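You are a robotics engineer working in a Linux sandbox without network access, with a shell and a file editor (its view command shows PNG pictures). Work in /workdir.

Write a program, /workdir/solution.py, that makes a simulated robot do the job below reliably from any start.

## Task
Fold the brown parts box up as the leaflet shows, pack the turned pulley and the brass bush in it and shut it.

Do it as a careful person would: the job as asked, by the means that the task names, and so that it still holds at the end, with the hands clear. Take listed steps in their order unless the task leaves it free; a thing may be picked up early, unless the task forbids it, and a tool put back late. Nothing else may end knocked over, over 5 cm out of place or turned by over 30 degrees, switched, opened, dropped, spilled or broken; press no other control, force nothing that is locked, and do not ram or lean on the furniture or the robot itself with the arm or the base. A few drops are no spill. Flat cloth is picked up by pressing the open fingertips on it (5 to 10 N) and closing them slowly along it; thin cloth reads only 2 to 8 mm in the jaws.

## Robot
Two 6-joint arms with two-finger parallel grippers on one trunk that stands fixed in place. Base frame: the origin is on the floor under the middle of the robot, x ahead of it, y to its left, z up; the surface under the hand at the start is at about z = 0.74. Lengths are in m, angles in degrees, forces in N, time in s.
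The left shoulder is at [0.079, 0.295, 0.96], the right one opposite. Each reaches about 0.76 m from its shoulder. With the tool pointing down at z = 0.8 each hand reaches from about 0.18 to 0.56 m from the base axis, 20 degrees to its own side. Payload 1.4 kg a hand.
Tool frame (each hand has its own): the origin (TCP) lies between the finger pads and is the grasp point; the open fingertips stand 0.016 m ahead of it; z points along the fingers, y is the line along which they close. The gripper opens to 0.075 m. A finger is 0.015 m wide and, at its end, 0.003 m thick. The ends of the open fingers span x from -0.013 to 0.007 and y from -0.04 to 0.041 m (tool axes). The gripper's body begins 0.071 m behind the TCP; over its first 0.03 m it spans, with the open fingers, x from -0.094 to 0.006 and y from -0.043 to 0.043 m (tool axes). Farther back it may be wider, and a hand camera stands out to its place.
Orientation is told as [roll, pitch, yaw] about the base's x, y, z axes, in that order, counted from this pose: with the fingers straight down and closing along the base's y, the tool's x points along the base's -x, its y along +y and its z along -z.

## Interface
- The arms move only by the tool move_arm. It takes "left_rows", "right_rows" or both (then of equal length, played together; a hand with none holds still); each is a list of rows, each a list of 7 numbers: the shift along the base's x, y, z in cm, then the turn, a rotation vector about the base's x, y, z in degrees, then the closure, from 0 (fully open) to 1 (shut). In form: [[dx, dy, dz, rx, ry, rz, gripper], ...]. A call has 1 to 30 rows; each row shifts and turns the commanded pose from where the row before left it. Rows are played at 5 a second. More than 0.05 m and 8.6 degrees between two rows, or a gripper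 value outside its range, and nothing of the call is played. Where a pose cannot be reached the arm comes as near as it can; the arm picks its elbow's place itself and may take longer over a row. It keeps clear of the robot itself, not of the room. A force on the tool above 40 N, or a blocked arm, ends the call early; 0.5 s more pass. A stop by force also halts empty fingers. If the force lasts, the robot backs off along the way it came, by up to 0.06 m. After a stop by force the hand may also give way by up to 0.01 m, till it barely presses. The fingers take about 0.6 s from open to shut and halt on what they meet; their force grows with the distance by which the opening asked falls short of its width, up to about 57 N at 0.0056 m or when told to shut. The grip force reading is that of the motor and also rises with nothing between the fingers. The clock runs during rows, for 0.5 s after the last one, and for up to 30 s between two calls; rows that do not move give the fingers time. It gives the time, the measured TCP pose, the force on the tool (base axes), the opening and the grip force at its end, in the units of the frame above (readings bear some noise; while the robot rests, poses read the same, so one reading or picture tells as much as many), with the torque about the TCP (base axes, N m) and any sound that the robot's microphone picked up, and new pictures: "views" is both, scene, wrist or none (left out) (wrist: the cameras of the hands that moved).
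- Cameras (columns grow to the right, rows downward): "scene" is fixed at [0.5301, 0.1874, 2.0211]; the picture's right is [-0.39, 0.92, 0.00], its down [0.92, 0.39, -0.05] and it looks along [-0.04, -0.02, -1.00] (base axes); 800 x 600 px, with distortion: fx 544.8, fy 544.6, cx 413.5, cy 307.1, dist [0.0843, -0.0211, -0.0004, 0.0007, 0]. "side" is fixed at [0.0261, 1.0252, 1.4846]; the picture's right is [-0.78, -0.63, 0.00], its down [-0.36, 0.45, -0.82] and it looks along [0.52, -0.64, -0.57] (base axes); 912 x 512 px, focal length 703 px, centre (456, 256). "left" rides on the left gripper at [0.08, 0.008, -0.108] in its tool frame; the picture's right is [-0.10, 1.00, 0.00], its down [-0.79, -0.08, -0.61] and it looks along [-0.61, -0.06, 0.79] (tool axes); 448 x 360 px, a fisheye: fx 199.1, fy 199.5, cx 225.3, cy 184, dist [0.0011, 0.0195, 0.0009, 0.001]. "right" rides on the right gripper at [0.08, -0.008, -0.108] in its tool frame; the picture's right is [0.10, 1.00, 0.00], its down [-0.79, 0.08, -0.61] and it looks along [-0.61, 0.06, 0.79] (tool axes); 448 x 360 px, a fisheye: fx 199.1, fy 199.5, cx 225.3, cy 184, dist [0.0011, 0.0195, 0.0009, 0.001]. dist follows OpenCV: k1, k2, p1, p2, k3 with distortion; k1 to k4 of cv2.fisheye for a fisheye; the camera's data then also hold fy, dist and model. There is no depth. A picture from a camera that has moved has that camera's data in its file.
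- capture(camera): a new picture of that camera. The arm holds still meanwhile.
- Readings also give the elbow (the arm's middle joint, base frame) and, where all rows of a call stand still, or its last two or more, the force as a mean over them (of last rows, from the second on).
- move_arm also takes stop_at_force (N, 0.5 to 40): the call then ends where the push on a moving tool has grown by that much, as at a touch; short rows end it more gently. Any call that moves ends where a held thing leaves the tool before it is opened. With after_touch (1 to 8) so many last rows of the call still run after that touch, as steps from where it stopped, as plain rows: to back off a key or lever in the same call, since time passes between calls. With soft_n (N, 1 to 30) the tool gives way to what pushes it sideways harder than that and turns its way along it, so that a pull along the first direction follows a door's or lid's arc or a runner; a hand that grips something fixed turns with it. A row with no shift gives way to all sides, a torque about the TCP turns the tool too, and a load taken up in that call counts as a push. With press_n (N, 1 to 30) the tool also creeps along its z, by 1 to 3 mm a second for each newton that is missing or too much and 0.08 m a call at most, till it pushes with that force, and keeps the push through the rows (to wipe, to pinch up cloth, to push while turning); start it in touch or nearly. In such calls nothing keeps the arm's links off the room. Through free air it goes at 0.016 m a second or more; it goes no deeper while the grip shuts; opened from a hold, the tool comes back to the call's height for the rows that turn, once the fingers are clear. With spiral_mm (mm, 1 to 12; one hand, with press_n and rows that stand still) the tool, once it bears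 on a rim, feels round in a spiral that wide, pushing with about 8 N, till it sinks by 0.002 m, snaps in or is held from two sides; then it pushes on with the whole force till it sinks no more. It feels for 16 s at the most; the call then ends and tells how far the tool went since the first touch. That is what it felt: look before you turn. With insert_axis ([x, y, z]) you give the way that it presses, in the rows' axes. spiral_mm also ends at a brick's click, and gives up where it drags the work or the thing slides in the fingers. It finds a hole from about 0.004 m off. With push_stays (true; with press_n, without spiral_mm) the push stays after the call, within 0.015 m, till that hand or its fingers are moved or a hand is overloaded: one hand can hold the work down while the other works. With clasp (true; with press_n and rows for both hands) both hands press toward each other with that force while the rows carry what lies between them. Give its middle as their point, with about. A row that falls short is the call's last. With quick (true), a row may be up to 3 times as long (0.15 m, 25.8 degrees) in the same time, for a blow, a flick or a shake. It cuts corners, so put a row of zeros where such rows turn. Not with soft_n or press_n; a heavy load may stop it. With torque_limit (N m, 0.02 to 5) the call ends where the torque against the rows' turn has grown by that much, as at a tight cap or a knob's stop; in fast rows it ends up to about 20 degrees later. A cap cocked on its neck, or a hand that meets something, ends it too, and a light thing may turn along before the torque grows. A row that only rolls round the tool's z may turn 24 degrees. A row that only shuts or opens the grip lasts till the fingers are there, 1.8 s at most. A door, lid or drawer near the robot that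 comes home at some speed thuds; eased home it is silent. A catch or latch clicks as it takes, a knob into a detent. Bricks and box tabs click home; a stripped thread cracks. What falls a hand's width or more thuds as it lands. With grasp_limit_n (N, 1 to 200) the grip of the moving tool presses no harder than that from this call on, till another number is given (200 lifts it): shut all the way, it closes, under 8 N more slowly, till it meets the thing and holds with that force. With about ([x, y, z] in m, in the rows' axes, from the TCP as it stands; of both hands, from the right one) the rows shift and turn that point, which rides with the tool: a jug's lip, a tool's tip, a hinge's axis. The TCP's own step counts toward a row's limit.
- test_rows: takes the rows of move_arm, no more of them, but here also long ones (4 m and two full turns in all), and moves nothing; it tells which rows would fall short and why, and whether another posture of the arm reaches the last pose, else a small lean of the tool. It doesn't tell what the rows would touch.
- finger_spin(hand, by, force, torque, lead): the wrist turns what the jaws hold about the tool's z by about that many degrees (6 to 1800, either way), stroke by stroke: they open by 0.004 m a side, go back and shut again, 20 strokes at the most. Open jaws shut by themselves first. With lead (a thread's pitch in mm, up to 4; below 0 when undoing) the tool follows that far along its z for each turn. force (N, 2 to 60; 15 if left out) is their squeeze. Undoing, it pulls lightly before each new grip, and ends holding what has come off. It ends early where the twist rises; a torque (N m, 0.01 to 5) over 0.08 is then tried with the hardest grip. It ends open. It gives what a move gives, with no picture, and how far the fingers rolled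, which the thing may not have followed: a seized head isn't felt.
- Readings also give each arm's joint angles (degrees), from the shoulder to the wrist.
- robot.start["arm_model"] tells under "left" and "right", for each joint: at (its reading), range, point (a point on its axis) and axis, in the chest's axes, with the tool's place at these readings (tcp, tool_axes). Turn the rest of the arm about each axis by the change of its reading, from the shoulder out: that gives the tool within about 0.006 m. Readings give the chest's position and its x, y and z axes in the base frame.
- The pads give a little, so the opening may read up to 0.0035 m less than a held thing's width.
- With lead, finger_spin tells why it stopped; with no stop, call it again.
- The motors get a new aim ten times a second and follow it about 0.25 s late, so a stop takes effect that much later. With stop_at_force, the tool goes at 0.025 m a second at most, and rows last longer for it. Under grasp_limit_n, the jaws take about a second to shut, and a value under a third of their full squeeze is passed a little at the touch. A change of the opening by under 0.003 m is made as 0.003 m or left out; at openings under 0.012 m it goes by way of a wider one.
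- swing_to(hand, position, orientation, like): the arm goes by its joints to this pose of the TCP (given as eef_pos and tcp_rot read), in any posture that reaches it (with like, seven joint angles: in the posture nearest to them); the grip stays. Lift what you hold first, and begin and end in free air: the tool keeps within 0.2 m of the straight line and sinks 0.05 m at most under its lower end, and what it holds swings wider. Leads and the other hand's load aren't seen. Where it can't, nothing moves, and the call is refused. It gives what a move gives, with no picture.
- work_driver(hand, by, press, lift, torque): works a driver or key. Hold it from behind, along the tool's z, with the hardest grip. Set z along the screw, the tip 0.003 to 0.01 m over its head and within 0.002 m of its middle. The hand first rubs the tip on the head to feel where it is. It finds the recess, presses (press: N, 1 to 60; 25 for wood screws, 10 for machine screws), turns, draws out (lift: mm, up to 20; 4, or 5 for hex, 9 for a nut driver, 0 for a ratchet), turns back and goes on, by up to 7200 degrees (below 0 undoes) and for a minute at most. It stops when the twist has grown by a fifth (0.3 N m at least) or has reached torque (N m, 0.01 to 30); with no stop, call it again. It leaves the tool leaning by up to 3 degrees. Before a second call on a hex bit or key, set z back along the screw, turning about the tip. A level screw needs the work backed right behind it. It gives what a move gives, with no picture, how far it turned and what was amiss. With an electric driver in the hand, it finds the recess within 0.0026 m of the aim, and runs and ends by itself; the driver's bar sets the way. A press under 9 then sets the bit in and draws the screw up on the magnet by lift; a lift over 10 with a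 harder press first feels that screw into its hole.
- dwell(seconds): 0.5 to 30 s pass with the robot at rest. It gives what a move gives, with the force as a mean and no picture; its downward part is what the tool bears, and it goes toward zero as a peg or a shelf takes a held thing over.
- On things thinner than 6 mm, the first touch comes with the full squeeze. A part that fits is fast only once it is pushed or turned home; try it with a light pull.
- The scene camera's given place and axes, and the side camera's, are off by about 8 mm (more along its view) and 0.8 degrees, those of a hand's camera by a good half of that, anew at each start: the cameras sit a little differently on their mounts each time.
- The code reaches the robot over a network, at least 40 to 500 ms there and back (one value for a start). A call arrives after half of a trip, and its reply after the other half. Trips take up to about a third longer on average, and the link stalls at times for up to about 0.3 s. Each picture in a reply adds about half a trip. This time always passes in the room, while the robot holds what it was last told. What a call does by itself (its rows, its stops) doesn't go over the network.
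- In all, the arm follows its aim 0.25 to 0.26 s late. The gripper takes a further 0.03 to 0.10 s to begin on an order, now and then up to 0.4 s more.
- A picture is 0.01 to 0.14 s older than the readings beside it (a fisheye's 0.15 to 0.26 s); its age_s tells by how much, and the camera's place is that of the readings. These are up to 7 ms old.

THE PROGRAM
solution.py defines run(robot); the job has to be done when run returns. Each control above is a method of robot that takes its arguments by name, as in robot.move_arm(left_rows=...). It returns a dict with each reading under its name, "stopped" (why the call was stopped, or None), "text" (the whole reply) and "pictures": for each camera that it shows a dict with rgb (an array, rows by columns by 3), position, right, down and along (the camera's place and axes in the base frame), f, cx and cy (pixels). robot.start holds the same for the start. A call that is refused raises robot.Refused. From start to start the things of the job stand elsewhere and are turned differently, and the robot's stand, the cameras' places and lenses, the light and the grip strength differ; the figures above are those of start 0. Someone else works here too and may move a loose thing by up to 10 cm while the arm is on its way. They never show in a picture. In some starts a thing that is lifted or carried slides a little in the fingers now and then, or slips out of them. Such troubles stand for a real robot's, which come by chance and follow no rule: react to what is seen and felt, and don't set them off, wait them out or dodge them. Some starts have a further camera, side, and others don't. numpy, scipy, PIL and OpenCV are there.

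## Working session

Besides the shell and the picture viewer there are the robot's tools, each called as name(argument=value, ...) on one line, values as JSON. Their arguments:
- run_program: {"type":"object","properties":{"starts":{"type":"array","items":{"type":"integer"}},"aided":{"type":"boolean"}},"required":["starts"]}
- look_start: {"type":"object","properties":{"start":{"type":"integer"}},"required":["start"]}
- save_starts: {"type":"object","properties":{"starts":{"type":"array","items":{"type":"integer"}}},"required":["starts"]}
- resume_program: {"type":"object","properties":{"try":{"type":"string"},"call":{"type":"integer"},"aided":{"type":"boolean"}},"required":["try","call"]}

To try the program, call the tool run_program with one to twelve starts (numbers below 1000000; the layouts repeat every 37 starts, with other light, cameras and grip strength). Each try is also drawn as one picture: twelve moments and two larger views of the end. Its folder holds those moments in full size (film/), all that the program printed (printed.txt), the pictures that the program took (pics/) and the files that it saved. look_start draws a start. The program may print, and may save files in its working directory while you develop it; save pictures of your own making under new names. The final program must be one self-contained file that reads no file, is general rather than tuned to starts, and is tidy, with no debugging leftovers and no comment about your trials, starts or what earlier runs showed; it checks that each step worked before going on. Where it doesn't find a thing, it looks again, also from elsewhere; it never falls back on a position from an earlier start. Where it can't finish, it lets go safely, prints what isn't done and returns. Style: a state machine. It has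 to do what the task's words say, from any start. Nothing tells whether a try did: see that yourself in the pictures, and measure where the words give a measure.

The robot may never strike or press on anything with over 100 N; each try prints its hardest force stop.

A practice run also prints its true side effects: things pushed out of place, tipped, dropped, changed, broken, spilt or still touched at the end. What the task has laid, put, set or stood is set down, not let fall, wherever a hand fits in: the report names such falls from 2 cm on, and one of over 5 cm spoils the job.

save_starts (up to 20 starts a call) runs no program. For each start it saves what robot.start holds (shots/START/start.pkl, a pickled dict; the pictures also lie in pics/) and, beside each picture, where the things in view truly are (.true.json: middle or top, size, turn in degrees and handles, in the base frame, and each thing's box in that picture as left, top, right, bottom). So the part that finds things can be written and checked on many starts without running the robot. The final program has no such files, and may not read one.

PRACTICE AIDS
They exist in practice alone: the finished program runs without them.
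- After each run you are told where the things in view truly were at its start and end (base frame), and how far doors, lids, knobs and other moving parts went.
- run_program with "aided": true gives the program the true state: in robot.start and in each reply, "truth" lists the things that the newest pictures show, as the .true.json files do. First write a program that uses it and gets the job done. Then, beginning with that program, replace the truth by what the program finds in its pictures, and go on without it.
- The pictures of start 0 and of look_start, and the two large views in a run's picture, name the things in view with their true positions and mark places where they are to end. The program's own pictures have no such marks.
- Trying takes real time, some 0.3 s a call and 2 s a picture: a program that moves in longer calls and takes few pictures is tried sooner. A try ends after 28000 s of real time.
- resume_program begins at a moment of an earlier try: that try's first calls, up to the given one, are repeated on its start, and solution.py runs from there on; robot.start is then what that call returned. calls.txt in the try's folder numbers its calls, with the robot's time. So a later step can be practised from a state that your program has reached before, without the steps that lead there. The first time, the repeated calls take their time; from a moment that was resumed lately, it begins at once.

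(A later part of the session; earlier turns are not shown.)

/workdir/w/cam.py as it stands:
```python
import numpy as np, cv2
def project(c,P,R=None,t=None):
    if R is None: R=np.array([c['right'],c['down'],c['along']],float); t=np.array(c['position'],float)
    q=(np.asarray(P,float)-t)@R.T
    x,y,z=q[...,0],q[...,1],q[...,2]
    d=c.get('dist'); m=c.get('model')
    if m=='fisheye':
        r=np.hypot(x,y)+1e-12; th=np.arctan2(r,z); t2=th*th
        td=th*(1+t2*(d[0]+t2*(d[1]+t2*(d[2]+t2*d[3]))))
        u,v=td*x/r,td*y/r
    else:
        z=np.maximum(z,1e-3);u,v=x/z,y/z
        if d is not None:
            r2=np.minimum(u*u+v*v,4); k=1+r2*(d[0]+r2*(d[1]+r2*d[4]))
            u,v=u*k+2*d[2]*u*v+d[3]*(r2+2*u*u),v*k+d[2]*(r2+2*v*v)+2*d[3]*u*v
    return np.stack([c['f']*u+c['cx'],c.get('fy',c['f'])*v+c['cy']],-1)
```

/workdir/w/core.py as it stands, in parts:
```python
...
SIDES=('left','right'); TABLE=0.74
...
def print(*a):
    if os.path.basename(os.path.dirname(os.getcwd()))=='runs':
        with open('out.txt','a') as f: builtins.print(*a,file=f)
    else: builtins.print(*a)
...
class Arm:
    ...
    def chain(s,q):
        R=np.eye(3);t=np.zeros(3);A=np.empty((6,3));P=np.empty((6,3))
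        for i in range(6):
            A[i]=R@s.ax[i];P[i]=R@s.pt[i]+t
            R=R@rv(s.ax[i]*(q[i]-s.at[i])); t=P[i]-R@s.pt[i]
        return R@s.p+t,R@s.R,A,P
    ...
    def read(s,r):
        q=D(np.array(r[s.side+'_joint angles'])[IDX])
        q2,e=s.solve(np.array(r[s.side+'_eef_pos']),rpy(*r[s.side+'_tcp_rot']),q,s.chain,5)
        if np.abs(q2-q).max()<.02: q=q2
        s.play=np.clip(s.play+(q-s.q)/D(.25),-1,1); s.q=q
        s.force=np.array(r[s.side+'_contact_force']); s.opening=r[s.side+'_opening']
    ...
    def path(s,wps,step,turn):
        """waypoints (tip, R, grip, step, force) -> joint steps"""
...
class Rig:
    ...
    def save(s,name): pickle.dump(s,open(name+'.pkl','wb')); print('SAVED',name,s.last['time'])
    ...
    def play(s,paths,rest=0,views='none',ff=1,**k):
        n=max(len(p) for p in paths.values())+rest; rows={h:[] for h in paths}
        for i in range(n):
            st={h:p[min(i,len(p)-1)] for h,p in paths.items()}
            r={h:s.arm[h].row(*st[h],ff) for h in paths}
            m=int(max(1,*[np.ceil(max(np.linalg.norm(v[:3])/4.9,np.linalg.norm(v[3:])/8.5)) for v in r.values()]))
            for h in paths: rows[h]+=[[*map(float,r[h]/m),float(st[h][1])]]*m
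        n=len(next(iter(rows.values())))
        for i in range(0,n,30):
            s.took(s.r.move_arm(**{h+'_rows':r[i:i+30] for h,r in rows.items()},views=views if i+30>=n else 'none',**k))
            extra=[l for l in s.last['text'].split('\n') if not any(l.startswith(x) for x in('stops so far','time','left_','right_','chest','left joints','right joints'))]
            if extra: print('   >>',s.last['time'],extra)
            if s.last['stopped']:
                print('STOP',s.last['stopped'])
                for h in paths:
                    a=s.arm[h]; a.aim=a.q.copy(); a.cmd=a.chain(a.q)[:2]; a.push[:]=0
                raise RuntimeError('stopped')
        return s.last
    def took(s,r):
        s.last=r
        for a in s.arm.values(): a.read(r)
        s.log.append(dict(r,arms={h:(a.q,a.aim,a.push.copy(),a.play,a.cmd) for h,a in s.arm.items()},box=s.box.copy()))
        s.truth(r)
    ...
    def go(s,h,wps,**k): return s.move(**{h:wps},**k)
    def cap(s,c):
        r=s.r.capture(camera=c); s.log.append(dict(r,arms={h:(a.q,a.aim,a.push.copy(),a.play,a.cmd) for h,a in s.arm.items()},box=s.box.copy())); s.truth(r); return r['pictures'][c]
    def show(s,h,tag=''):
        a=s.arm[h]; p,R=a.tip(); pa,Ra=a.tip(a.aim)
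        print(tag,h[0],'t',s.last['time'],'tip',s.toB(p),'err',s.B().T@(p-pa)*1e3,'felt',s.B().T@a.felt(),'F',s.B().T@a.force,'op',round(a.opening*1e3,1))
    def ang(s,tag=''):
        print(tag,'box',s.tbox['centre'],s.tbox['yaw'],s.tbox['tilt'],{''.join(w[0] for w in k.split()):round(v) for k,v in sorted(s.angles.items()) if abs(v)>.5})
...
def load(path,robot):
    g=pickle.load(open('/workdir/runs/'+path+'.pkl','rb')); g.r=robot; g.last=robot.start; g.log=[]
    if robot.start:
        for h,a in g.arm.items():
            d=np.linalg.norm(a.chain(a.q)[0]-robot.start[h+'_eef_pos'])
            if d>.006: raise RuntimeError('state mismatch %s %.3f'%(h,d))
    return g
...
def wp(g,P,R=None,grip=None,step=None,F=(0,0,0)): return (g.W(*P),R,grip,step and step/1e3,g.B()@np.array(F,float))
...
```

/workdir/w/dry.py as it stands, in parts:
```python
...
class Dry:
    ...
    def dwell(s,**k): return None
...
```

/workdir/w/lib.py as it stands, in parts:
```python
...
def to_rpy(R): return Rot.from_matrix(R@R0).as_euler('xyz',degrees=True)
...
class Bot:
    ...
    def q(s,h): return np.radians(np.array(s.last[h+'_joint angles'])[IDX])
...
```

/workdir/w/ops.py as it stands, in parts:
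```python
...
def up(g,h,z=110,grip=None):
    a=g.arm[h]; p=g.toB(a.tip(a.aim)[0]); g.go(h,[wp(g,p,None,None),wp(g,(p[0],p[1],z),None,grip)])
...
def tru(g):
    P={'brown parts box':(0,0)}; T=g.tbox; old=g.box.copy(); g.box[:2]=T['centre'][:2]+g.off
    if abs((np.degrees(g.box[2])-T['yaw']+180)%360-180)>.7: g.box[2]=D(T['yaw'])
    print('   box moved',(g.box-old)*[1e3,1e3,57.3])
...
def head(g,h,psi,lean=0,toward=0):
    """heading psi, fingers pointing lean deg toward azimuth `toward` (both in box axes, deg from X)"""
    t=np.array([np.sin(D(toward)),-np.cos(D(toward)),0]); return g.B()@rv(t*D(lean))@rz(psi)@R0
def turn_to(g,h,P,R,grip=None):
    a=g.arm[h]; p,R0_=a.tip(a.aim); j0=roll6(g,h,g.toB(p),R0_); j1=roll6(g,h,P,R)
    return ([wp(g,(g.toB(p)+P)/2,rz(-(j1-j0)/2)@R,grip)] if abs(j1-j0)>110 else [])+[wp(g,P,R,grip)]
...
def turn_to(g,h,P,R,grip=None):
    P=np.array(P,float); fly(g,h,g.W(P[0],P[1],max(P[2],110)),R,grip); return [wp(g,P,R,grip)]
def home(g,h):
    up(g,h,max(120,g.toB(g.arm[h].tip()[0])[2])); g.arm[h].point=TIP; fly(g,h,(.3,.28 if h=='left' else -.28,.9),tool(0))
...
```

```bash
cd /workdir; cat > w/oo <<'EOF'
#!/bin/bash
/workdir/w/o | sed -e "s/'//g" -e 's/box \[\(.*\), 0.74.\] /[\1] /' -e 's/ F \[.*\] op/ op/' -e 's/: /:/g' -e 's/  */ /g'
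EOF
chmod +x w/oo; w/oo | head -80
```

```text
== runs/037_start10
bite r t 486.2 tip [ 0.9 -179.6 0.6] err [0.9 4. 0.6] felt [-0. 8.1 -4.3] op 37.8
lift 39 r 62 lead 0.3 r t 489.3 tip [ 2. -171.5 38.9] err [ 2. -1.7 -3.9] felt [-0.1 6. -1.9] op 37.8
 [0.357, -0.067] -1.0 0 {fw:10, iw:9, lbe:83, lfe:82, ls:90, rbe:85, rfe:82, rlw:1, rs:89, wt:10}
lift 59 r 66 lead 1.0 r t 491.6 tip [ 1.4 -156.8 56.7] err [ 1.5 -9.4 -3.7] felt [-0.1 6.3 -1.6] op 37.8
 [0.357, -0.066] -1.0 0 {fw:10, iw:14, lbe:83, lfe:82, ls:90, rbe:85, rfe:82, rlw:1, rs:89, wt:27}
!! clearance [ 5.6 68.4]
lift 88 r 60 lead 0.7 r t 493.4 tip [ 1.5 -124.6 59.7] err [ 1.5 4.2 -6.3] felt [ 0.4 2.8 -3. ] op 37.5
 [0.357, -0.066] -1.0 0 {iw:13, lbe:83, lfe:82, ls:90, rbe:85, rfe:82, rlw:1, rs:89, wt:74}
!! clearance [ 5.6 68.4]
lift 89 r 60 lead 0.4 r t 494.5 tip [ 1.6 -124.4 59.8] err [ 1.6 4.4 -6.2] felt [ 0.3 2.5 -3.3] op 37.5
 [0.357, -0.066] -1.0 0 {iw:13, lbe:83, lfe:82, ls:90, rbe:85, rfe:82, rlw:1, rs:89, wt:74}
held [0.357, -0.066] -1.0 0 {iw:11, lbe:83, lfe:82, ls:90, rbe:85, rfe:82, rlw:1, rs:89, wt:76}
!! clearance [ 5.6 68.4]
poked [0.357, -0.066] -1.0 0 {fw:1, iw:1, lbe:83, lfe:82, ls:90, rbe:85, rfe:82, rlw:1, rs:89, wt:41}
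SAVED poked 503.0
curl [0.357, -0.066] -1.0 0 {fw:43, iw:8, lbe:83, lfe:83, ls:87, rbe:85, rfe:83, rlw:1, rs:87, wt:79}
 [0.357, -0.066] -1.0 0 {fw:20, iw:1, lbe:83, lfe:82, ls:87, rbe:85, rfe:83, rlw:1, rs:87, wt:45}
SAVED curl 515.1
hold l t 527.4 tip [-27.8 102.7 0.6] err [-2.8 2.7 -2.4] felt [ 0.2 0.8 -15. ] op 0.0
 [0.357, -0.066] -1.0 0 {fw:20, iw:1, lbe:83, lfe:82, ls:87, rbe:85, rfe:83, rlw:1, rs:87, wt:45}
45 0 r t 531.9 tip [ 8.4 -160.9 54.1] err [-1.6 -1.7 -2. ] felt [-0.1 0.7 0.7] op 60.2
 [0.357, -0.066] -1.0 0 {fw:23, iw:1, lbe:83, lfe:82, ls:87, rbe:85, rfe:83, rlw:1, rs:87, wt:47}
60 10 r t 533.8 tip [ 9.1 -133.7 75.8] err [-0.9 -1. 0.5] felt [ 0.1 1.7 -0.2] op 59.9
 [0.357, -0.066] -1.0 4 {bw:4, fw:32, iw:3, lbe:83, lfe:82, ls:87, rbe:85, rfe:83, rlw:1, rs:87, wt:57}
72 25 r t 535.6 tip [ 10.7 -103.4 84.1] err [ 0.7 -0. 0.6] felt [-0.1 2.6 -1.1] op 59.9
 [0.357, -0.066] -1.0 6 {bw:6, fw:41, iw:6, lbe:83, lfe:82, ls:86, rbe:85, rfe:83, rlw:1, rs:87, wt:70}
78 45 r t 537.3 tip [ 10.6 -76.6 82.2] err [0.6 1.7 0.7] felt [-0.2 2.5 -2.3] op 54.9
 [0.357, -0.066] -1.0 6 {bw:6, fw:54, iw:7, lbe:83, lfe:84, ls:85, rbe:85, rfe:84, rlw:1, rs:86, wt:76}
80 65 r t 538.6 tip [ 9.2 -67.2 69.3] err [-0.8 -2.2 -3.3] felt [-0.3 2. -2.2] op 54.9
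 [0.357, -0.066] -1.0 0 {fw:66, iw:7, lbe:83, lfe:86, ls:85, rbe:85, rfe:86, rlw:1, rs:85, wt:76}
82 85 r t 539.9 tip [ 8.9 -60.4 57.6] err [-1.1 -4.6 -2.6] felt [-0.1 1.6 -3.6] op 54.9
 [0.357, -0.066] -1.0 0 {fw:67, iw:8, lbe:83, lfe:87, ls:85, rbe:85, rfe:86, rlw:1, rs:85, wt:88}
85 100 r t 541.4 tip [ 8.8 -54.9 54.3] err [-1.2 -9.3 2.5] felt [-0.2 3.2 -7.8] op 44.0
 [0.357, -0.066] -1.0 0 {fw:75, iw:9, lbe:83, lfe:97, ls:86, rbe:85, rfe:96, rlw:1, rs:86, wt:88}
88 112 r t 543.0 tip [ 10.1 -50.1 46.5] err [ 0.1 -5.6 4.1] felt [-0. 1.7 -8.4] op 46.5
 [0.357, -0.066] -1.0 0 {fw:80, iw:11, lbe:83, lfe:100, ls:91, rbe:85, rfe:100, rlw:1, rs:91, wt:93}
90 125 r t 544.1 tip [ 10.3 -48.8 47.2] err [ 0.3 -3.6 11.9] felt [ -0. 1.8 -12.3] op 43.1
 [0.357, -0.066] -1.0 0 {fw:81, iw:14, lbe:83, lfe:100, ls:91, rbe:85, rfe:101, rlw:1, rs:91, wt:91}
90 140 r t 545.5 tip [ 10.4 -49.4 46.9] err [ 0.4 -1.4 16.9] felt [ 0.1 1.3 -14.7] op 38.9
 [0.357, -0.066] -1.0 0 {fw:82, iw:24, lbe:83, lfe:100, ls:92, rbe:85, rfe:101, rlw:1, rs:92, wt:85}
90 152 r t 546.6 tip [ 10.7 -52.1 44.3] err [ 0.7 -1.2 16.7] felt [ -0.3 -0.4 -14. ] op 28.6
 [0.357, -0.066] -1.0 0 {fw:85, iw:72, lbe:83, lfe:89, ls:91, rbe:85, rfe:93, rlw:1, rs:92, wt:60}
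90 162 r t 547.5 tip [ 11.1 -56.2 30.3] err [ 1.1 -2.7 4.2] felt [-0.3 -3. -4.6] op 23.0
 [0.357, -0.066] -1.0 0 {fw:89, iw:68, lbe:83, lfe:90, ls:91, rbe:85, rfe:90, rlw:1, rs:91, wt:90}
90 170 r t 548.8 tip [ 10.7 -56.7 30.5] err [ 0.7 -0.9 5.3] felt [-0.1 -3.5 -4. ] op 17.9
 [0.357, -0.066] -1.0 0 {fw:89, iw:72, lbe:83, lfe:90, ls:91, rbe:85, rfe:90, rlw:1, rs:91, wt:91}
SAVED roll 548.8
 [0.357, -0.066] -1.0 1 {bw:1, fw:89, iw:73, lbe:83, lfe:90, ls:91, rbe:85, rfe:90, rlw:1, rs:91, wt:90}
 r t 551.2 tip [ 11. -53.1 33.4] err [1. 5.8 9. ] felt [ 0.1 -0.6 -5.4] op 16.5
 [0.357, -0.066] -1.0 1 {bw:1, fw:89, iw:74, lbe:83, lfe:90, ls:91, rbe:85, rfe:90, rlw:1, rs:91, wt:89}
{right back ear:84.8, right side:91.3, front wall:88.9, left side:91.0, wall top:89.3, left front ear:89.6, right lid wing:1.3, right front ear:89.6, back wall:1.4, inner wall:74.5
 [0.357, -0.066] -1.0 0 {fw:50, iw:40, lbe:83, lfe:87, ls:90, rbe:85, rfe:86, rlw:1, rs:89, wt:52}
 [0.357, -0.067] -1.0 0 {fw:50, iw:40, lbe:83, lfe:87, ls:90, rbe:85, rfe:86, rlw:1, rs:89, wt:52}
SAVED front 562.0
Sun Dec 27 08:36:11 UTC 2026
poked:call 174 503.0 s move_arm
curl:call 177 515.1 s move_arm
roll:call 198 548.8 s move_arm
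front:call 206 562.0 s move_arm
```

```bash
cd /workdir
cat > solution.py <<'EOF'
import sys,os
sys.path.insert(0,'/workdir/w')
from ops import *
def run(robot):
    g=load('037_start10/roll',robot); h='right'; a=g.arm[h]
    def at(z,w,lean=0,F=(0,0,0)): return wp(g,(10,-63.5+w/2,z),head(g,h,0,lean,90),1-w/75.2,4,F)
    g.go(h,[at(28,28,3),at(20,33,2),at(9,36,0)],rest=1); g.show(h); g.ang(); g.cap('right')
    for w in (30,26,22,18,14,8,0):
        g.go(h,[at(9,max(w,10))[:2]+(1-w/75.2,)],rest=3); g.show(h,str(w)); g.ang()
    g.took(g.r.dwell(seconds=3)); g.show(h); g.ang(); g.save('pinch')
    g.go(h,[at(9,30)],rest=1); g.ang(); g.go(h,[at(90,30)]); g.ang()
EOF
```

```text
(no output)
```

resume_program(try="037_start10", call=198, aided=true)

```text
start 10: the program crashed; ended at 557 s after 5 calls; force stops 0; side effects: pk box front is still touched; pk box inner is still touched; pk box back is still touched; picture: runs/038_start10/film.png
truly, at the start (base frame, m): brown parts box middle [0.341, 0.069, 0.741], turned -101.0 degrees; turned pulley middle [0.417, -0.137, 0.748], turned 157.0 degrees; brown parts box inside top [0.343, 0.068, 0.743], turned -101.0 degrees; brass bush middle [0.46, -0.23, 0.749], turned 157.0 degrees; brown parts box right back ear middle [0.405, -0.066, 0.741], turned to 0.0 degrees (shut 90.0, open 0.0); brown parts box right side middle [0.319, -0.05, 0.741], turned to -0.0 degrees (shut 90.0, open 0.0); brown parts box front wall middle [0.252, 0.085, 0.741], turned to -0.0 degrees (shut 90.0, open 0.0); brown parts box left side middle [0.364, 0.187, 0.741], turned to -0.0 degrees (shut 90.0, open 0.0); brown parts box wall top middle [0.22, 0.091, 0.741], turned to -0.0 degrees (shut 90.0, open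 0.0); brown parts box left front ear middle [0.277, 0.203, 0.741], turned to -0.0 degrees (shut 90.0, open 0.0); brown parts box right lid wing middle [0.498, -0.07, 0.741], turned to 0.0 degrees (shut 90.0, open 0.0); brown parts box right front ear middle [0.233, -0.034, 0.741], turned to -0.0 degrees (shut 90.0, open 0.0); brown parts box back wall middle [0.431, 0.052, 0.741], turned to -0.0 degrees (shut 90.0, open 0.0); brown parts box inner wall middle [0.189, 0.097, 0.741], turned to -0.0 degrees (shut 90.0, open 0.0); brown parts box left back ear middle [0.45, 0.171, 0.741], turned to 0.0 degrees (shut 90.0, open 0.0); brown parts box lid middle [0.515, 0.036, 0.741], turned to -0.0 degrees (shut 90.0, open 0.0)
truly, at the end (base frame, m): brown parts box middle [0.357, -0.066, 0.742], turned -1.0 degrees; turned pulley middle [0.348, -0.365, 0.748], turned 149.0 degrees; brown parts box inside top [0.357, -0.065, 0.743], turned -1.0 degrees; brass bush middle [0.448, -0.37, 0.749], turned 133.0 degrees; brown parts box inner wall middle [0.356, -0.114, 0.774], turned to 81.8 degrees (shut 90.0, open 0.0); brown parts box front wall middle [0.355, -0.128, 0.772], turned to 88.8 degrees (shut 90.0, open 0.0); brown parts box wall top middle [0.355, -0.125, 0.801], turned to 82.6 degrees (shut 90.0, open 0.0); brown parts box back wall middle [0.359, 0.024, 0.741], turned to 0.4 degrees (shut 90.0, open 0.0); brown parts box right front ear middle [0.417, -0.126, 0.771], turned to 89.6 degrees (shut 90.0, open 0.0); brown parts box left back ear middle [0.296, -0.003, 0.77], turned to 82.7 degrees (shut 90.0, open 0.0); brown parts box left front ear middle [0.294, -0.123, 0.771], turned to 89.6 degrees (shut 90.0, open 0.0); brown parts box lid middle [0.361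, 0.11, 0.742], turned to 0.1 degrees (shut 90.0, open 0.0); brown parts box right side middle [0.448, -0.068, 0.771], turned to 90.6 degrees (shut 90.0, open 0.0); brown parts box right back ear middle [0.42, -0.007, 0.77], turned to 84.8 degrees (shut 90.0, open 0.0); brown parts box left lid wing middle [0.253, 0.115, 0.742], turned to 0.4 degrees (shut 90.0, open 0.0); brown parts box left side middle [0.266, -0.064, 0.771], turned to 90.8 degrees (shut 90.0, open 0.0)
truly, parts that move: brown parts box right back ear turns from 90 (shut) to 0 (open) degrees: 0 at the start, 0 to 84.8 on the way, 84.8 at the end; brown parts box right side turns from 90 (shut) to 0 (open) degrees: -0 at the start, -0 to 91.7 on the way, 90.6 at the end; brown parts box front wall turns from 90 (shut) to 0 (open) degrees: -0 at the start, -0 to 89.5 on the way, 88.8 at the end; brown parts box left side turns from 90 (shut) to 0 (open) degrees: -0 at the start, -0 to 91.6 on the way, 90.8 at the end; brown parts box wall top turns from 90 (shut) to 0 (open) degrees: -0 at the start, -0 to 95.3 on the way, 82.6 at the end; brown parts box left front ear turns from 90 (shut) to 0 (open) degrees: -0 at the start, -0 to 99.7 on the way, 89.6 at the end; brown parts box right lid wing turns from 90 (shut) to 0 (open) degrees: 0 at the start, 0 to 0 on the way, 0 at the end; brown parts box right front ear turns from 90 (shut) to 0 (open) degrees: -0 at the start, -0 to 101.2 on the way, 89.6 at the end
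Traceback (most recent call last):
  File "solution.py", line 9, in run
    g.go(h,[at(9,max(w,10))[:2]+(1-w/75.2,)],rest=3); g.show(h,str(w)); g.ang()
    ~~~~^^^^^^^^^^^^^^^^^^^^^^^^^^^^^^^^^^^^^^^^^^^^
  File "/workdir/w/core.py", line 141, in go
    def go(s,h,wps,**k): return s.move(**{h:wps},**k)
                                ~~~~~~^^^^^^^^^^^^^^^
  File "/workdir/w/core.py", line 140, in move
    return s.play({h:s.arm[h].path(w,step,turn) for h,w in(('left',left),('right',right)) if w},**k)
           ~~~~~~^^^^^^^^^^^^^^^^^^^^^^^^^^^^^^^^^^^^^^^^^^^^^^^^^^^^^^^^^^^^^^^^^^^^^^^^^^^^^^^^^^^
  File "/workdir/w/ops.py", line 80, in play
    r=_play(s,paths,*a,**k)
  File "/workdir/w/core.py", line 127, in play
    raise RuntimeError('stopped')
RuntimeError: stopped
```

```bash
cd /workdir; w/oo | head -80
```

```text
== runs/038_start10
 r t 551.3 tip [ 13.6 -44.3 15.4] err [3.6 1.2 6.4] felt [-0.3 0.1 -2.9] op 36.4
 [0.357, -0.066] -1.0 0 {fw:88, iw:60, lbe:83, lfe:90, ls:91, rbe:85, rfe:90, rlw:1, rs:91, wt:89}
30 r t 553.0 tip [ 14.1 -48.2 14.5] err [4.1 0.3 5.5] felt [-0.5 0.6 -2.7] op 30.0
 [0.357, -0.066] -1.0 0 {fw:89, iw:63, lbe:83, lfe:90, ls:91, rbe:85, rfe:90, rlw:1, rs:91, wt:93}
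26 r t 554.5 tip [ 13.2 -49.7 13.8] err [3.2 0.8 4.8] felt [-0.5 0.6 -2.3] op 25.5
 [0.357, -0.066] -1.0 0 {fw:90, iw:65, lbe:83, lfe:90, ls:91, rbe:85, rfe:90, rlw:1, rs:91, wt:95}
 >> 556.6 [stopped in row 4 (right hand):the held thing left the tool; the commanded pose is now the measured one]
STOP stopped in row 4 (right hand):the held thing left the tool; the commanded pose is now the measured one
 File "/workdir/w/core.py", line 140, in move
 return s.play({h:s.arm[h].path(w,step,turn) for h,w in((left,left),(right,right)) if w},**k)
 ~~~~~~^^^^^^^^^^^^^^^^^^^^^^^^^^^^^^^^^^^^^^^^^^^^^^^^^^^^^^^^^^^^^^^^^^^^^^^^^^^^^^^^^^^
 File "/workdir/w/ops.py", line 80, in play
 r=_play(s,paths,*a,**k)
 File "/workdir/w/core.py", line 127, in play
 raise RuntimeError(stopped)
RuntimeError:stopped
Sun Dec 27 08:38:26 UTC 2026
```

```bash
cd /workdir; python - <<'EOF'
s=open('w/core.py').read()
s=s.replace("                raise RuntimeError('stopped')","                if 'held thing' in s.last['stopped']: break\n                raise RuntimeError('stopped')")
open('w/core.py','w').write(s)
s=open('solution.py').read()
s=s.replace("g.show(h,str(w)); g.ang()","g.show(h,str(w)); g.ang(); print('left',g.arm['left'].force,'grip',g.last['right_finger_force'])")
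open('solution.py','w').write(s)
EOF
```

```text
(no output)
```

resume_program(try="037_start10", call=198, aided=true)

```text
start 10: the program ran to its end; ended at 577 s after 12 calls; force stops 0; side effects: none; picture: runs/039_start10/film.png
truly, at the start (base frame, m): brown parts box middle [0.341, 0.069, 0.741], turned -101.0 degrees; turned pulley middle [0.417, -0.137, 0.748], turned 157.0 degrees; brown parts box inside top [0.343, 0.068, 0.743], turned -101.0 degrees; brass bush middle [0.46, -0.23, 0.749], turned 157.0 degrees; brown parts box right back ear middle [0.405, -0.066, 0.741], turned to 0.0 degrees (shut 90.0, open 0.0); brown parts box right side middle [0.319, -0.05, 0.741], turned to -0.0 degrees (shut 90.0, open 0.0); brown parts box front wall middle [0.252, 0.085, 0.741], turned to -0.0 degrees (shut 90.0, open 0.0); brown parts box left side middle [0.364, 0.187, 0.741], turned to -0.0 degrees (shut 90.0, open 0.0); brown parts box wall top middle [0.22, 0.091, 0.741], turned to -0.0 degrees (shut 90.0, open 0.0); brown parts box left front ear middle [0.277, 0.203, 0.741], turned to -0.0 degrees (shut 90.0, open 0.0); brown parts box right lid wing middle [0.498, -0.07, 0.741], turned to 0.0 degrees (shut 90.0, open 0.0); brown parts box right front ear middle [0.233, -0.034, 0.741], turned to -0.0 degrees (shut 90.0, open 0.0); brown parts box back wall middle [0.431, 0.052, 0.741], turned to -0.0 degrees (shut 90.0, open 0.0); brown parts box inner wall middle [0.189, 0.097, 0.741], turned to -0.0 degrees (shut 90.0, open 0.0); brown parts box left back ear middle [0.45, 0.171, 0.741], turned to 0.0 degrees (shut 90.0, open 0.0); brown parts box lid middle [0.515, 0.036, 0.741], turned to -0.0 degrees (shut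 90.0, open 0.0)
truly, at the end (base frame, m): brown parts box middle [0.356, -0.068, 0.742], turned -2.0 degrees; turned pulley middle [0.348, -0.365, 0.748], turned 149.0 degrees; brown parts box inside top [0.357, -0.066, 0.743], turned -2.0 degrees; brass bush middle [0.448, -0.37, 0.749], turned 133.0 degrees; brown parts box back wall middle [0.36, 0.023, 0.742], turned to -0.2 degrees (shut 90.0, open 0.0); brown parts box wall top middle [0.354, -0.126, 0.801], turned to 69.5 degrees (shut 90.0, open 0.0); brown parts box left back ear middle [0.297, -0.003, 0.77], turned to 82.6 degrees (shut 90.0, open 0.0); brown parts box inner wall middle [0.355, -0.122, 0.773], turned to 109.2 degrees (shut 90.0, open 0.0); brown parts box front wall middle [0.354, -0.129, 0.771], turned to 89.9 degrees (shut 90.0, open 0.0); brown parts box lid middle [0.363, 0.109, 0.742], turned to 0.1 degrees (shut 90.0, open 0.0); brown parts box right back ear middle [0.421, -0.009, 0.77], turned to 84.6 degrees (shut 90.0, open 0.0); brown parts box left lid wing middle [0.255, 0.115, 0.742], turned to 0.3 degrees (shut 90.0, open 0.0); brown parts box left side middle [0.265, -0.064, 0.771], turned to 90.7 degrees (shut 90.0, open 0.0); brown parts box right side middle [0.448, -0.071, 0.771], turned to 90.5 degrees (shut 90.0, open 0.0); brown parts box lid flap middle [0.365, 0.189, 0.742], turned to -0.0 degrees (shut 90.0, open 0.0); brown parts box right lid wing middle [0.471, 0.108, 0.742], turned to 1.2 degrees (shut 90.0, open 0.0)
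truly, parts that move: brown parts box right back ear turns from 90 (shut) to 0 (open) degrees: 0 at the start, 0 to 84.8 on the way, 84.6 at the end; brown parts box right side turns from 90 (shut) to 0 (open) degrees: -0 at the start, -0 to 91.3 on the way, 90.5 at the end; brown parts box front wall turns from 90 (shut) to 0 (open) degrees: -0 at the start, -0 to 90 on the way, 89.9 at the end; brown parts box left side turns from 90 (shut) to 0 (open) degrees: -0 at the start, -0 to 91 on the way, 90.7 at the end; brown parts box wall top turns from 90 (shut) to 0 (open) degrees: -0 at the start, -0 to 95.3 on the way, 69.5 at the end; brown parts box left front ear turns from 90 (shut) to 0 (open) degrees: -0 at the start, -0 to -0 on the way, -0 at the end; brown parts box right lid wing turns from 90 (shut) to 0 (open) degrees: 0 at the start, 0 to 1.3 on the way, 1.2 at the end; brown parts box right front ear turns from 90 (shut) to 0 (open) degrees: -0 at the start, -0 to -0 on the way, -0 at the end
```

```bash
cd /workdir; w/oo | head -80
```

```text
== runs/039_start10
 r t 551.3 tip [ 13.8 -44.3 14.9] err [3.8 1.2 5.9] felt [-0.3 -0. -2.4] op 36.4
 [0.357, -0.066] -1.0 0 {fw:88, iw:60, lbe:83, lfe:90, ls:91, rbe:85, rfe:90, rlw:1, rs:91, wt:90}
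30 r t 553.0 tip [ 14.8 -48.4 12.8] err [4.8 0.1 3.8] felt [-0.5 0.5 -1.8] op 30.0
 [0.357, -0.066] -1.0 0 {fw:89, iw:63, lbe:83, lfe:90, ls:91, rbe:85, rfe:90, rlw:1, rs:91, wt:94}
left [-0.2 0.7 21.6] grip 0.9
 >> 554.5 [stopped in row 3 (right hand):the held thing left the tool; the commanded pose is now the measured one]
STOP stopped in row 3 (right hand):the held thing left the tool; the commanded pose is now the measured one
26 r t 554.5 tip [ 13.8 -49.6 12.6] err [0. 0.9 0.4] felt [0. 0. 0.] op 25.8
 [0.357, -0.066] -1.0 0 {fw:89, iw:66, lbe:83, lfe:90, ls:91, rbe:85, rfe:90, rlw:1, rs:91, wt:95}
left [-0.2 0.8 5. ] grip 5.1
22 r t 556.0 tip [ 13.3 -51.2 12.2] err [3.3 1.3 3.2] felt [-0.4 0.2 -3.2] op 23.0
 [0.357, -0.066] -1.0 0 {fw:89, iw:75, lbe:83, lfe:90, ls:91, rbe:85, rfe:90, rlw:1, rs:91, wt:89}
left [-0.1 1.4 2.8] grip 11.6
 >> 557.8 [stopped in row 4 (right hand):the held thing left the tool; the commanded pose is now the measured one]
STOP stopped in row 4 (right hand):the held thing left the tool; the commanded pose is now the measured one
18 r t 557.8 tip [ 11.8 -56. 12.6] err [-1.1 0.2 -0.7] felt [0. 0. 0.] op 9.0
 [0.357, -0.066] -2.0 0 {fw:90, iw:110, lbe:83, lfe:90, ls:91, rbe:85, rfe:90, rlw:1, rs:91, wt:70}
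left [-0.7 0.3 0.7] grip 12.7
14 r t 559.2 tip [ 10.4 -57.1 9.6] err [ 0.4 -0.6 0.6] felt [-0.3 0.2 -0.3] op 14.0
 [0.357, -0.066] -2.0 0 {fw:90, iw:109, lbe:83, lfe:90, ls:91, rbe:85, rfe:90, rlw:1, rs:90, wt:70}
left [ 0.4 -0.5 1.1] grip 0.1
8 r t 560.7 tip [ 10.8 -57.6 9.4] err [0.8 0.9 0.4] felt [-0.3 0. -0.2] op 8.7
 [0.357, -0.067] -2.0 0 {fw:90, iw:110, lbe:83, lfe:90, ls:91, rbe:85, rfe:90, rlw:1, rs:90, wt:70}
left [-0.5 -0.6 0.7] grip 26.0
0 r t 566.9 tip [ 10.6 -58.2 9.3] err [0.6 0.3 0.3] felt [-0.3 0.1 -0.1] op 8.7
 [0.357, -0.067] -2.0 0 {fw:90, iw:110, lbe:83, lfe:90, ls:91, rbe:85, rfe:90, rlw:1, rs:90, wt:70}
left [-0.6 -0.2 -0.7] grip 25.2
 r t 570.6 tip [ 10.3 -58.5 9.2] err [0.3 0. 0.2] felt [-0.3 0.1 0.1] op 8.7
 [0.356, -0.067] -2.0 0 {fw:90, iw:110, lbe:83, lfe:90, ls:91, rbe:85, rfe:90, rlw:1, rs:90, wt:70}
SAVED pinch 570.6
 [0.356, -0.068] -2.0 0 {fw:90, iw:109, lbe:83, lfe:90, ls:91, rbe:85, rfe:90, rlw:1, rs:90, wt:70}
 [0.356, -0.068] -2.0 0 {fw:90, iw:109, lbe:83, lfe:90, ls:91, rbe:85, rfe:90, rlw:1, rs:90, wt:70}
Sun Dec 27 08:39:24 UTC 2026
pinch:call 208 570.6 s dwell
```

```bash
cd /workdir
python - <<'EOF'
s=open('w/core.py').read()
s=s.replace("                for h in paths:\n                    a=s.arm[h]; a.aim=a.q.copy(); a.cmd=a.chain(a.q)[:2]; a.push[:]=0","                for h in SIDES:\n                    a=s.arm[h]; a.aim=a.q.copy(); a.cmd=a.chain(a.q)[:2]; a.push[:]=0; a.load=np.zeros(3)")
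s+='''
def reset(g,h):
    a=g.arm[h]; p,R=a.chain(a.q)[:2]; o=to_rpy(R); g.took(g.r.swing_to(hand=h,position=list(map(float,p)),orientation=list(map(float,o))))
    a.aim=a.q.copy(); a.cmd=(p,R); a.push[:]=0; a.load=np.zeros(3); print('reset',h,(a.chain(a.q)[0]-p)*1e3,g.last['time'])
'''
open('w/core.py','w').write(s)
EOF
tail -2 runs/039_start10/calls.txt
cat > solution.py <<'EOF'
import sys,os
sys.path.insert(0,'/workdir/w')
from ops import *
def run(robot):
    g=load('039_start10/pinch',robot); h='right'; a=g.arm[h]
    l=g.arm['left']; l.aim=l.q.copy(); l.cmd=l.chain(l.q)[:2]; l.push[:]=0; l.load=np.zeros(3)
    R=head(g,h,0); g.go(h,[wp(g,(10,-58,9),R,.6)],rest=1); up(g,h); home(g,'left'); reset(g,'left'); reset(g,'right'); tru(g)
    g.go('left',[(None,None,None)],rest=2); g.show('left')
    R=head(g,h,90); g.go(h,turn_to(g,h,(0,-57,80),R,.3))
    for F in (0,5,10,15,20,26):
        g.go(h,[wp(g,(0,-56,61),R,.3,5,(0,0,-F))],rest=2); g.show(h,str(F)); g.ang()
    g.took(g.r.dwell(seconds=5)); g.ang(); up(g,h); g.ang(); g.save('front')
    g.go(h,[wp(g,(-30,0,150),head(g,h,70,0),0)],rest=3); g.cap('right')
EOF
```

```text
209 572.1 s move_arm
210 577.0 s move_arm
```

resume_program(try="039_start10", call=208, aided=true)

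```text
start 10: the program ran to its end; ended at 604 s after 19 calls; force stops 0; side effects: none; picture: runs/040_start10/film.png
truly, at the start (base frame, m): brown parts box middle [0.341, 0.069, 0.741], turned -101.0 degrees; turned pulley middle [0.417, -0.137, 0.748], turned 157.0 degrees; brown parts box inside top [0.343, 0.068, 0.743], turned -101.0 degrees; brass bush middle [0.46, -0.23, 0.749], turned 157.0 degrees; brown parts box right back ear middle [0.405, -0.066, 0.741], turned to 0.0 degrees (shut 90.0, open 0.0); brown parts box right side middle [0.319, -0.05, 0.741], turned to -0.0 degrees (shut 90.0, open 0.0); brown parts box front wall middle [0.252, 0.085, 0.741], turned to -0.0 degrees (shut 90.0, open 0.0); brown parts box left side middle [0.364, 0.187, 0.741], turned to -0.0 degrees (shut 90.0, open 0.0); brown parts box wall top middle [0.22, 0.091, 0.741], turned to -0.0 degrees (shut 90.0, open 0.0); brown parts box left front ear middle [0.277, 0.203, 0.741], turned to -0.0 degrees (shut 90.0, open 0.0); brown parts box right lid wing middle [0.498, -0.07, 0.741], turned to 0.0 degrees (shut 90.0, open 0.0); brown parts box right front ear middle [0.233, -0.034, 0.741], turned to -0.0 degrees (shut 90.0, open 0.0); brown parts box back wall middle [0.431, 0.052, 0.741], turned to -0.0 degrees (shut 90.0, open 0.0); brown parts box inner wall middle [0.189, 0.097, 0.741], turned to -0.0 degrees (shut 90.0, open 0.0); brown parts box left back ear middle [0.45, 0.171, 0.741], turned to 0.0 degrees (shut 90.0, open 0.0); brown parts box lid middle [0.515, 0.036, 0.741], turned to -0.0 degrees (shut 90.0, open 0.0)
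truly, at the end (base frame, m): brown parts box middle [0.357, -0.067, 0.742], turned -2.0 degrees; turned pulley middle [0.348, -0.365, 0.748], turned 149.0 degrees; brown parts box inside top [0.357, -0.066, 0.743], turned -2.0 degrees; brass bush middle [0.448, -0.37, 0.749], turned 133.0 degrees; brown parts box wall top middle [0.354, -0.126, 0.801], turned to 69.8 degrees (shut 90.0, open 0.0); brown parts box inner wall middle [0.355, -0.122, 0.773], turned to 108.2 degrees (shut 90.0, open 0.0); brown parts box left side middle [0.265, -0.064, 0.771], turned to 90.7 degrees (shut 90.0, open 0.0); brown parts box front wall middle [0.354, -0.129, 0.771], turned to 89.8 degrees (shut 90.0, open 0.0); brown parts box left back ear middle [0.297, -0.003, 0.77], turned to 82.6 degrees (shut 90.0, open 0.0); brown parts box right back ear middle [0.421, -0.009, 0.77], turned to 84.6 degrees (shut 90.0, open 0.0); brown parts box right side middle [0.448, -0.071, 0.771], turned to 90.4 degrees (shut 90.0, open 0.0); brown parts box back wall middle [0.36, 0.023, 0.742], turned to -0.0 degrees (shut 90.0, open 0.0); brown parts box lid flap middle [0.365, 0.19, 0.742], turned to -0.0 degrees (shut 90.0, open 0.0); brown parts box left lid wing middle [0.255, 0.115, 0.742], turned to 0.3 degrees (shut 90.0, open 0.0); brown parts box lid middle [0.363, 0.109, 0.742], turned to 0.1 degrees (shut 90.0, open 0.0); brown parts box right lid wing middle [0.471, 0.108, 0.742], turned to 1.2 degrees (shut 90.0, open 0.0)
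truly, parts that move: brown parts box right back ear turns from 90 (shut) to 0 (open) degrees: 0 at the start, 0 to 84.8 on the way, 84.6 at the end; brown parts box right side turns from 90 (shut) to 0 (open) degrees: -0 at the start, -0 to 91.3 on the way, 90.4 at the end; brown parts box front wall turns from 90 (shut) to 0 (open) degrees: -0 at the start, -0 to 90 on the way, 89.8 at the end; brown parts box left side turns from 90 (shut) to 0 (open) degrees: -0 at the start, -0 to 91 on the way, 90.7 at the end; brown parts box wall top turns from 90 (shut) to 0 (open) degrees: -0 at the start, -0 to 95.3 on the way, 69.8 at the end; brown parts box left front ear turns from 90 (shut) to 0 (open) degrees: -0 at the start, -0 to -0 on the way, -0 at the end; brown parts box right lid wing turns from 90 (shut) to 0 (open) degrees: 0 at the start, 0 to 1.3 on the way, 1.2 at the end; brown parts box right front ear turns from 90 (shut) to 0 (open) degrees: -0 at the start, -0 to -0 on the way, -0 at the end
```

```bash
cd /workdir; w/oo | head -80; ls runs/040*/pics
```

```text
== runs/040_start10
reset left [-1.8 1.5 0. ] 578.0
reset right [ 0. 0.5 -0.2] 578.9
 box moved [-1. -1. -1.]
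 l t 580.1 tip [-69.7 340.9 161.3] err [ 0.5 -0.6 -0.3] felt [ 0. -0. -0.2] op 0.0
0 r t 586.3 tip [ 0.2 -58.9 63. ] err [ 0.2 -2.9 2. ] felt [ 0.2 0.2 -0.1] op 52.9
 [0.356, -0.068] -2.0 0 {fw:90, iw:109, lbe:83, lfe:90, ls:91, rbe:85, rfe:90, rlw:1, rs:90, wt:70}
5 r t 587.8 tip [ -0.3 -58.7 62.1] err [-0.3 -2.7 1.1] felt [ 0.2 0.2 -4.5] op 52.6
 [0.356, -0.068] -2.0 0 {fw:90, iw:109, lbe:83, lfe:90, ls:91, rbe:85, rfe:90, rlw:1, rs:90, wt:70}
10 r t 589.3 tip [ -0.6 -58.6 61.7] err [-0.6 -2.6 0.7] felt [ 0.1 0.2 -9.3] op 52.6
 [0.356, -0.068] -2.0 0 {fw:90, iw:109, lbe:83, lfe:90, ls:91, rbe:85, rfe:90, rlw:1, rs:90, wt:70}
15 r t 590.7 tip [ -0.8 -58.7 61.4] err [-0.8 -2.7 0.4] felt [ 0.1 0.2 -14.3] op 52.6
 [0.356, -0.068] -2.0 0 {fw:90, iw:109, lbe:83, lfe:90, ls:91, rbe:85, rfe:90, rlw:1, rs:90, wt:70}
20 r t 592.2 tip [ -1. -58.8 61. ] err [-1. -2.8 -0. ] felt [ 0. 0.2 -19.2] op 52.6
 [0.356, -0.067] -2.0 0 {fw:90, iw:108, lbe:83, lfe:90, ls:91, rbe:85, rfe:90, rlw:1, rs:90, wt:70}
26 r t 593.7 tip [ -2.5 -59.8 58.4] err [-2.5 -3.8 -2.6] felt [ -0.1 0.2 -24.3] op 52.6
 [0.356, -0.067] -2.0 0 {fw:90, iw:108, lbe:83, lfe:90, ls:91, rbe:85, rfe:90, rlw:1, rs:90, wt:70}
 [0.357, -0.067] -2.0 0 {fw:90, iw:108, lbe:83, lfe:90, ls:91, rbe:85, rfe:90, rlw:1, rs:90, wt:70}
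 [0.357, -0.067] -2.0 0 {fw:90, iw:108, lbe:83, lfe:90, ls:91, rbe:85, rfe:90, rlw:1, rs:90, wt:70}
SAVED front 601.8
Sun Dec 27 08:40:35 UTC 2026
front:call 225 601.8 s move_arm
279_right.json
279_right.png
```

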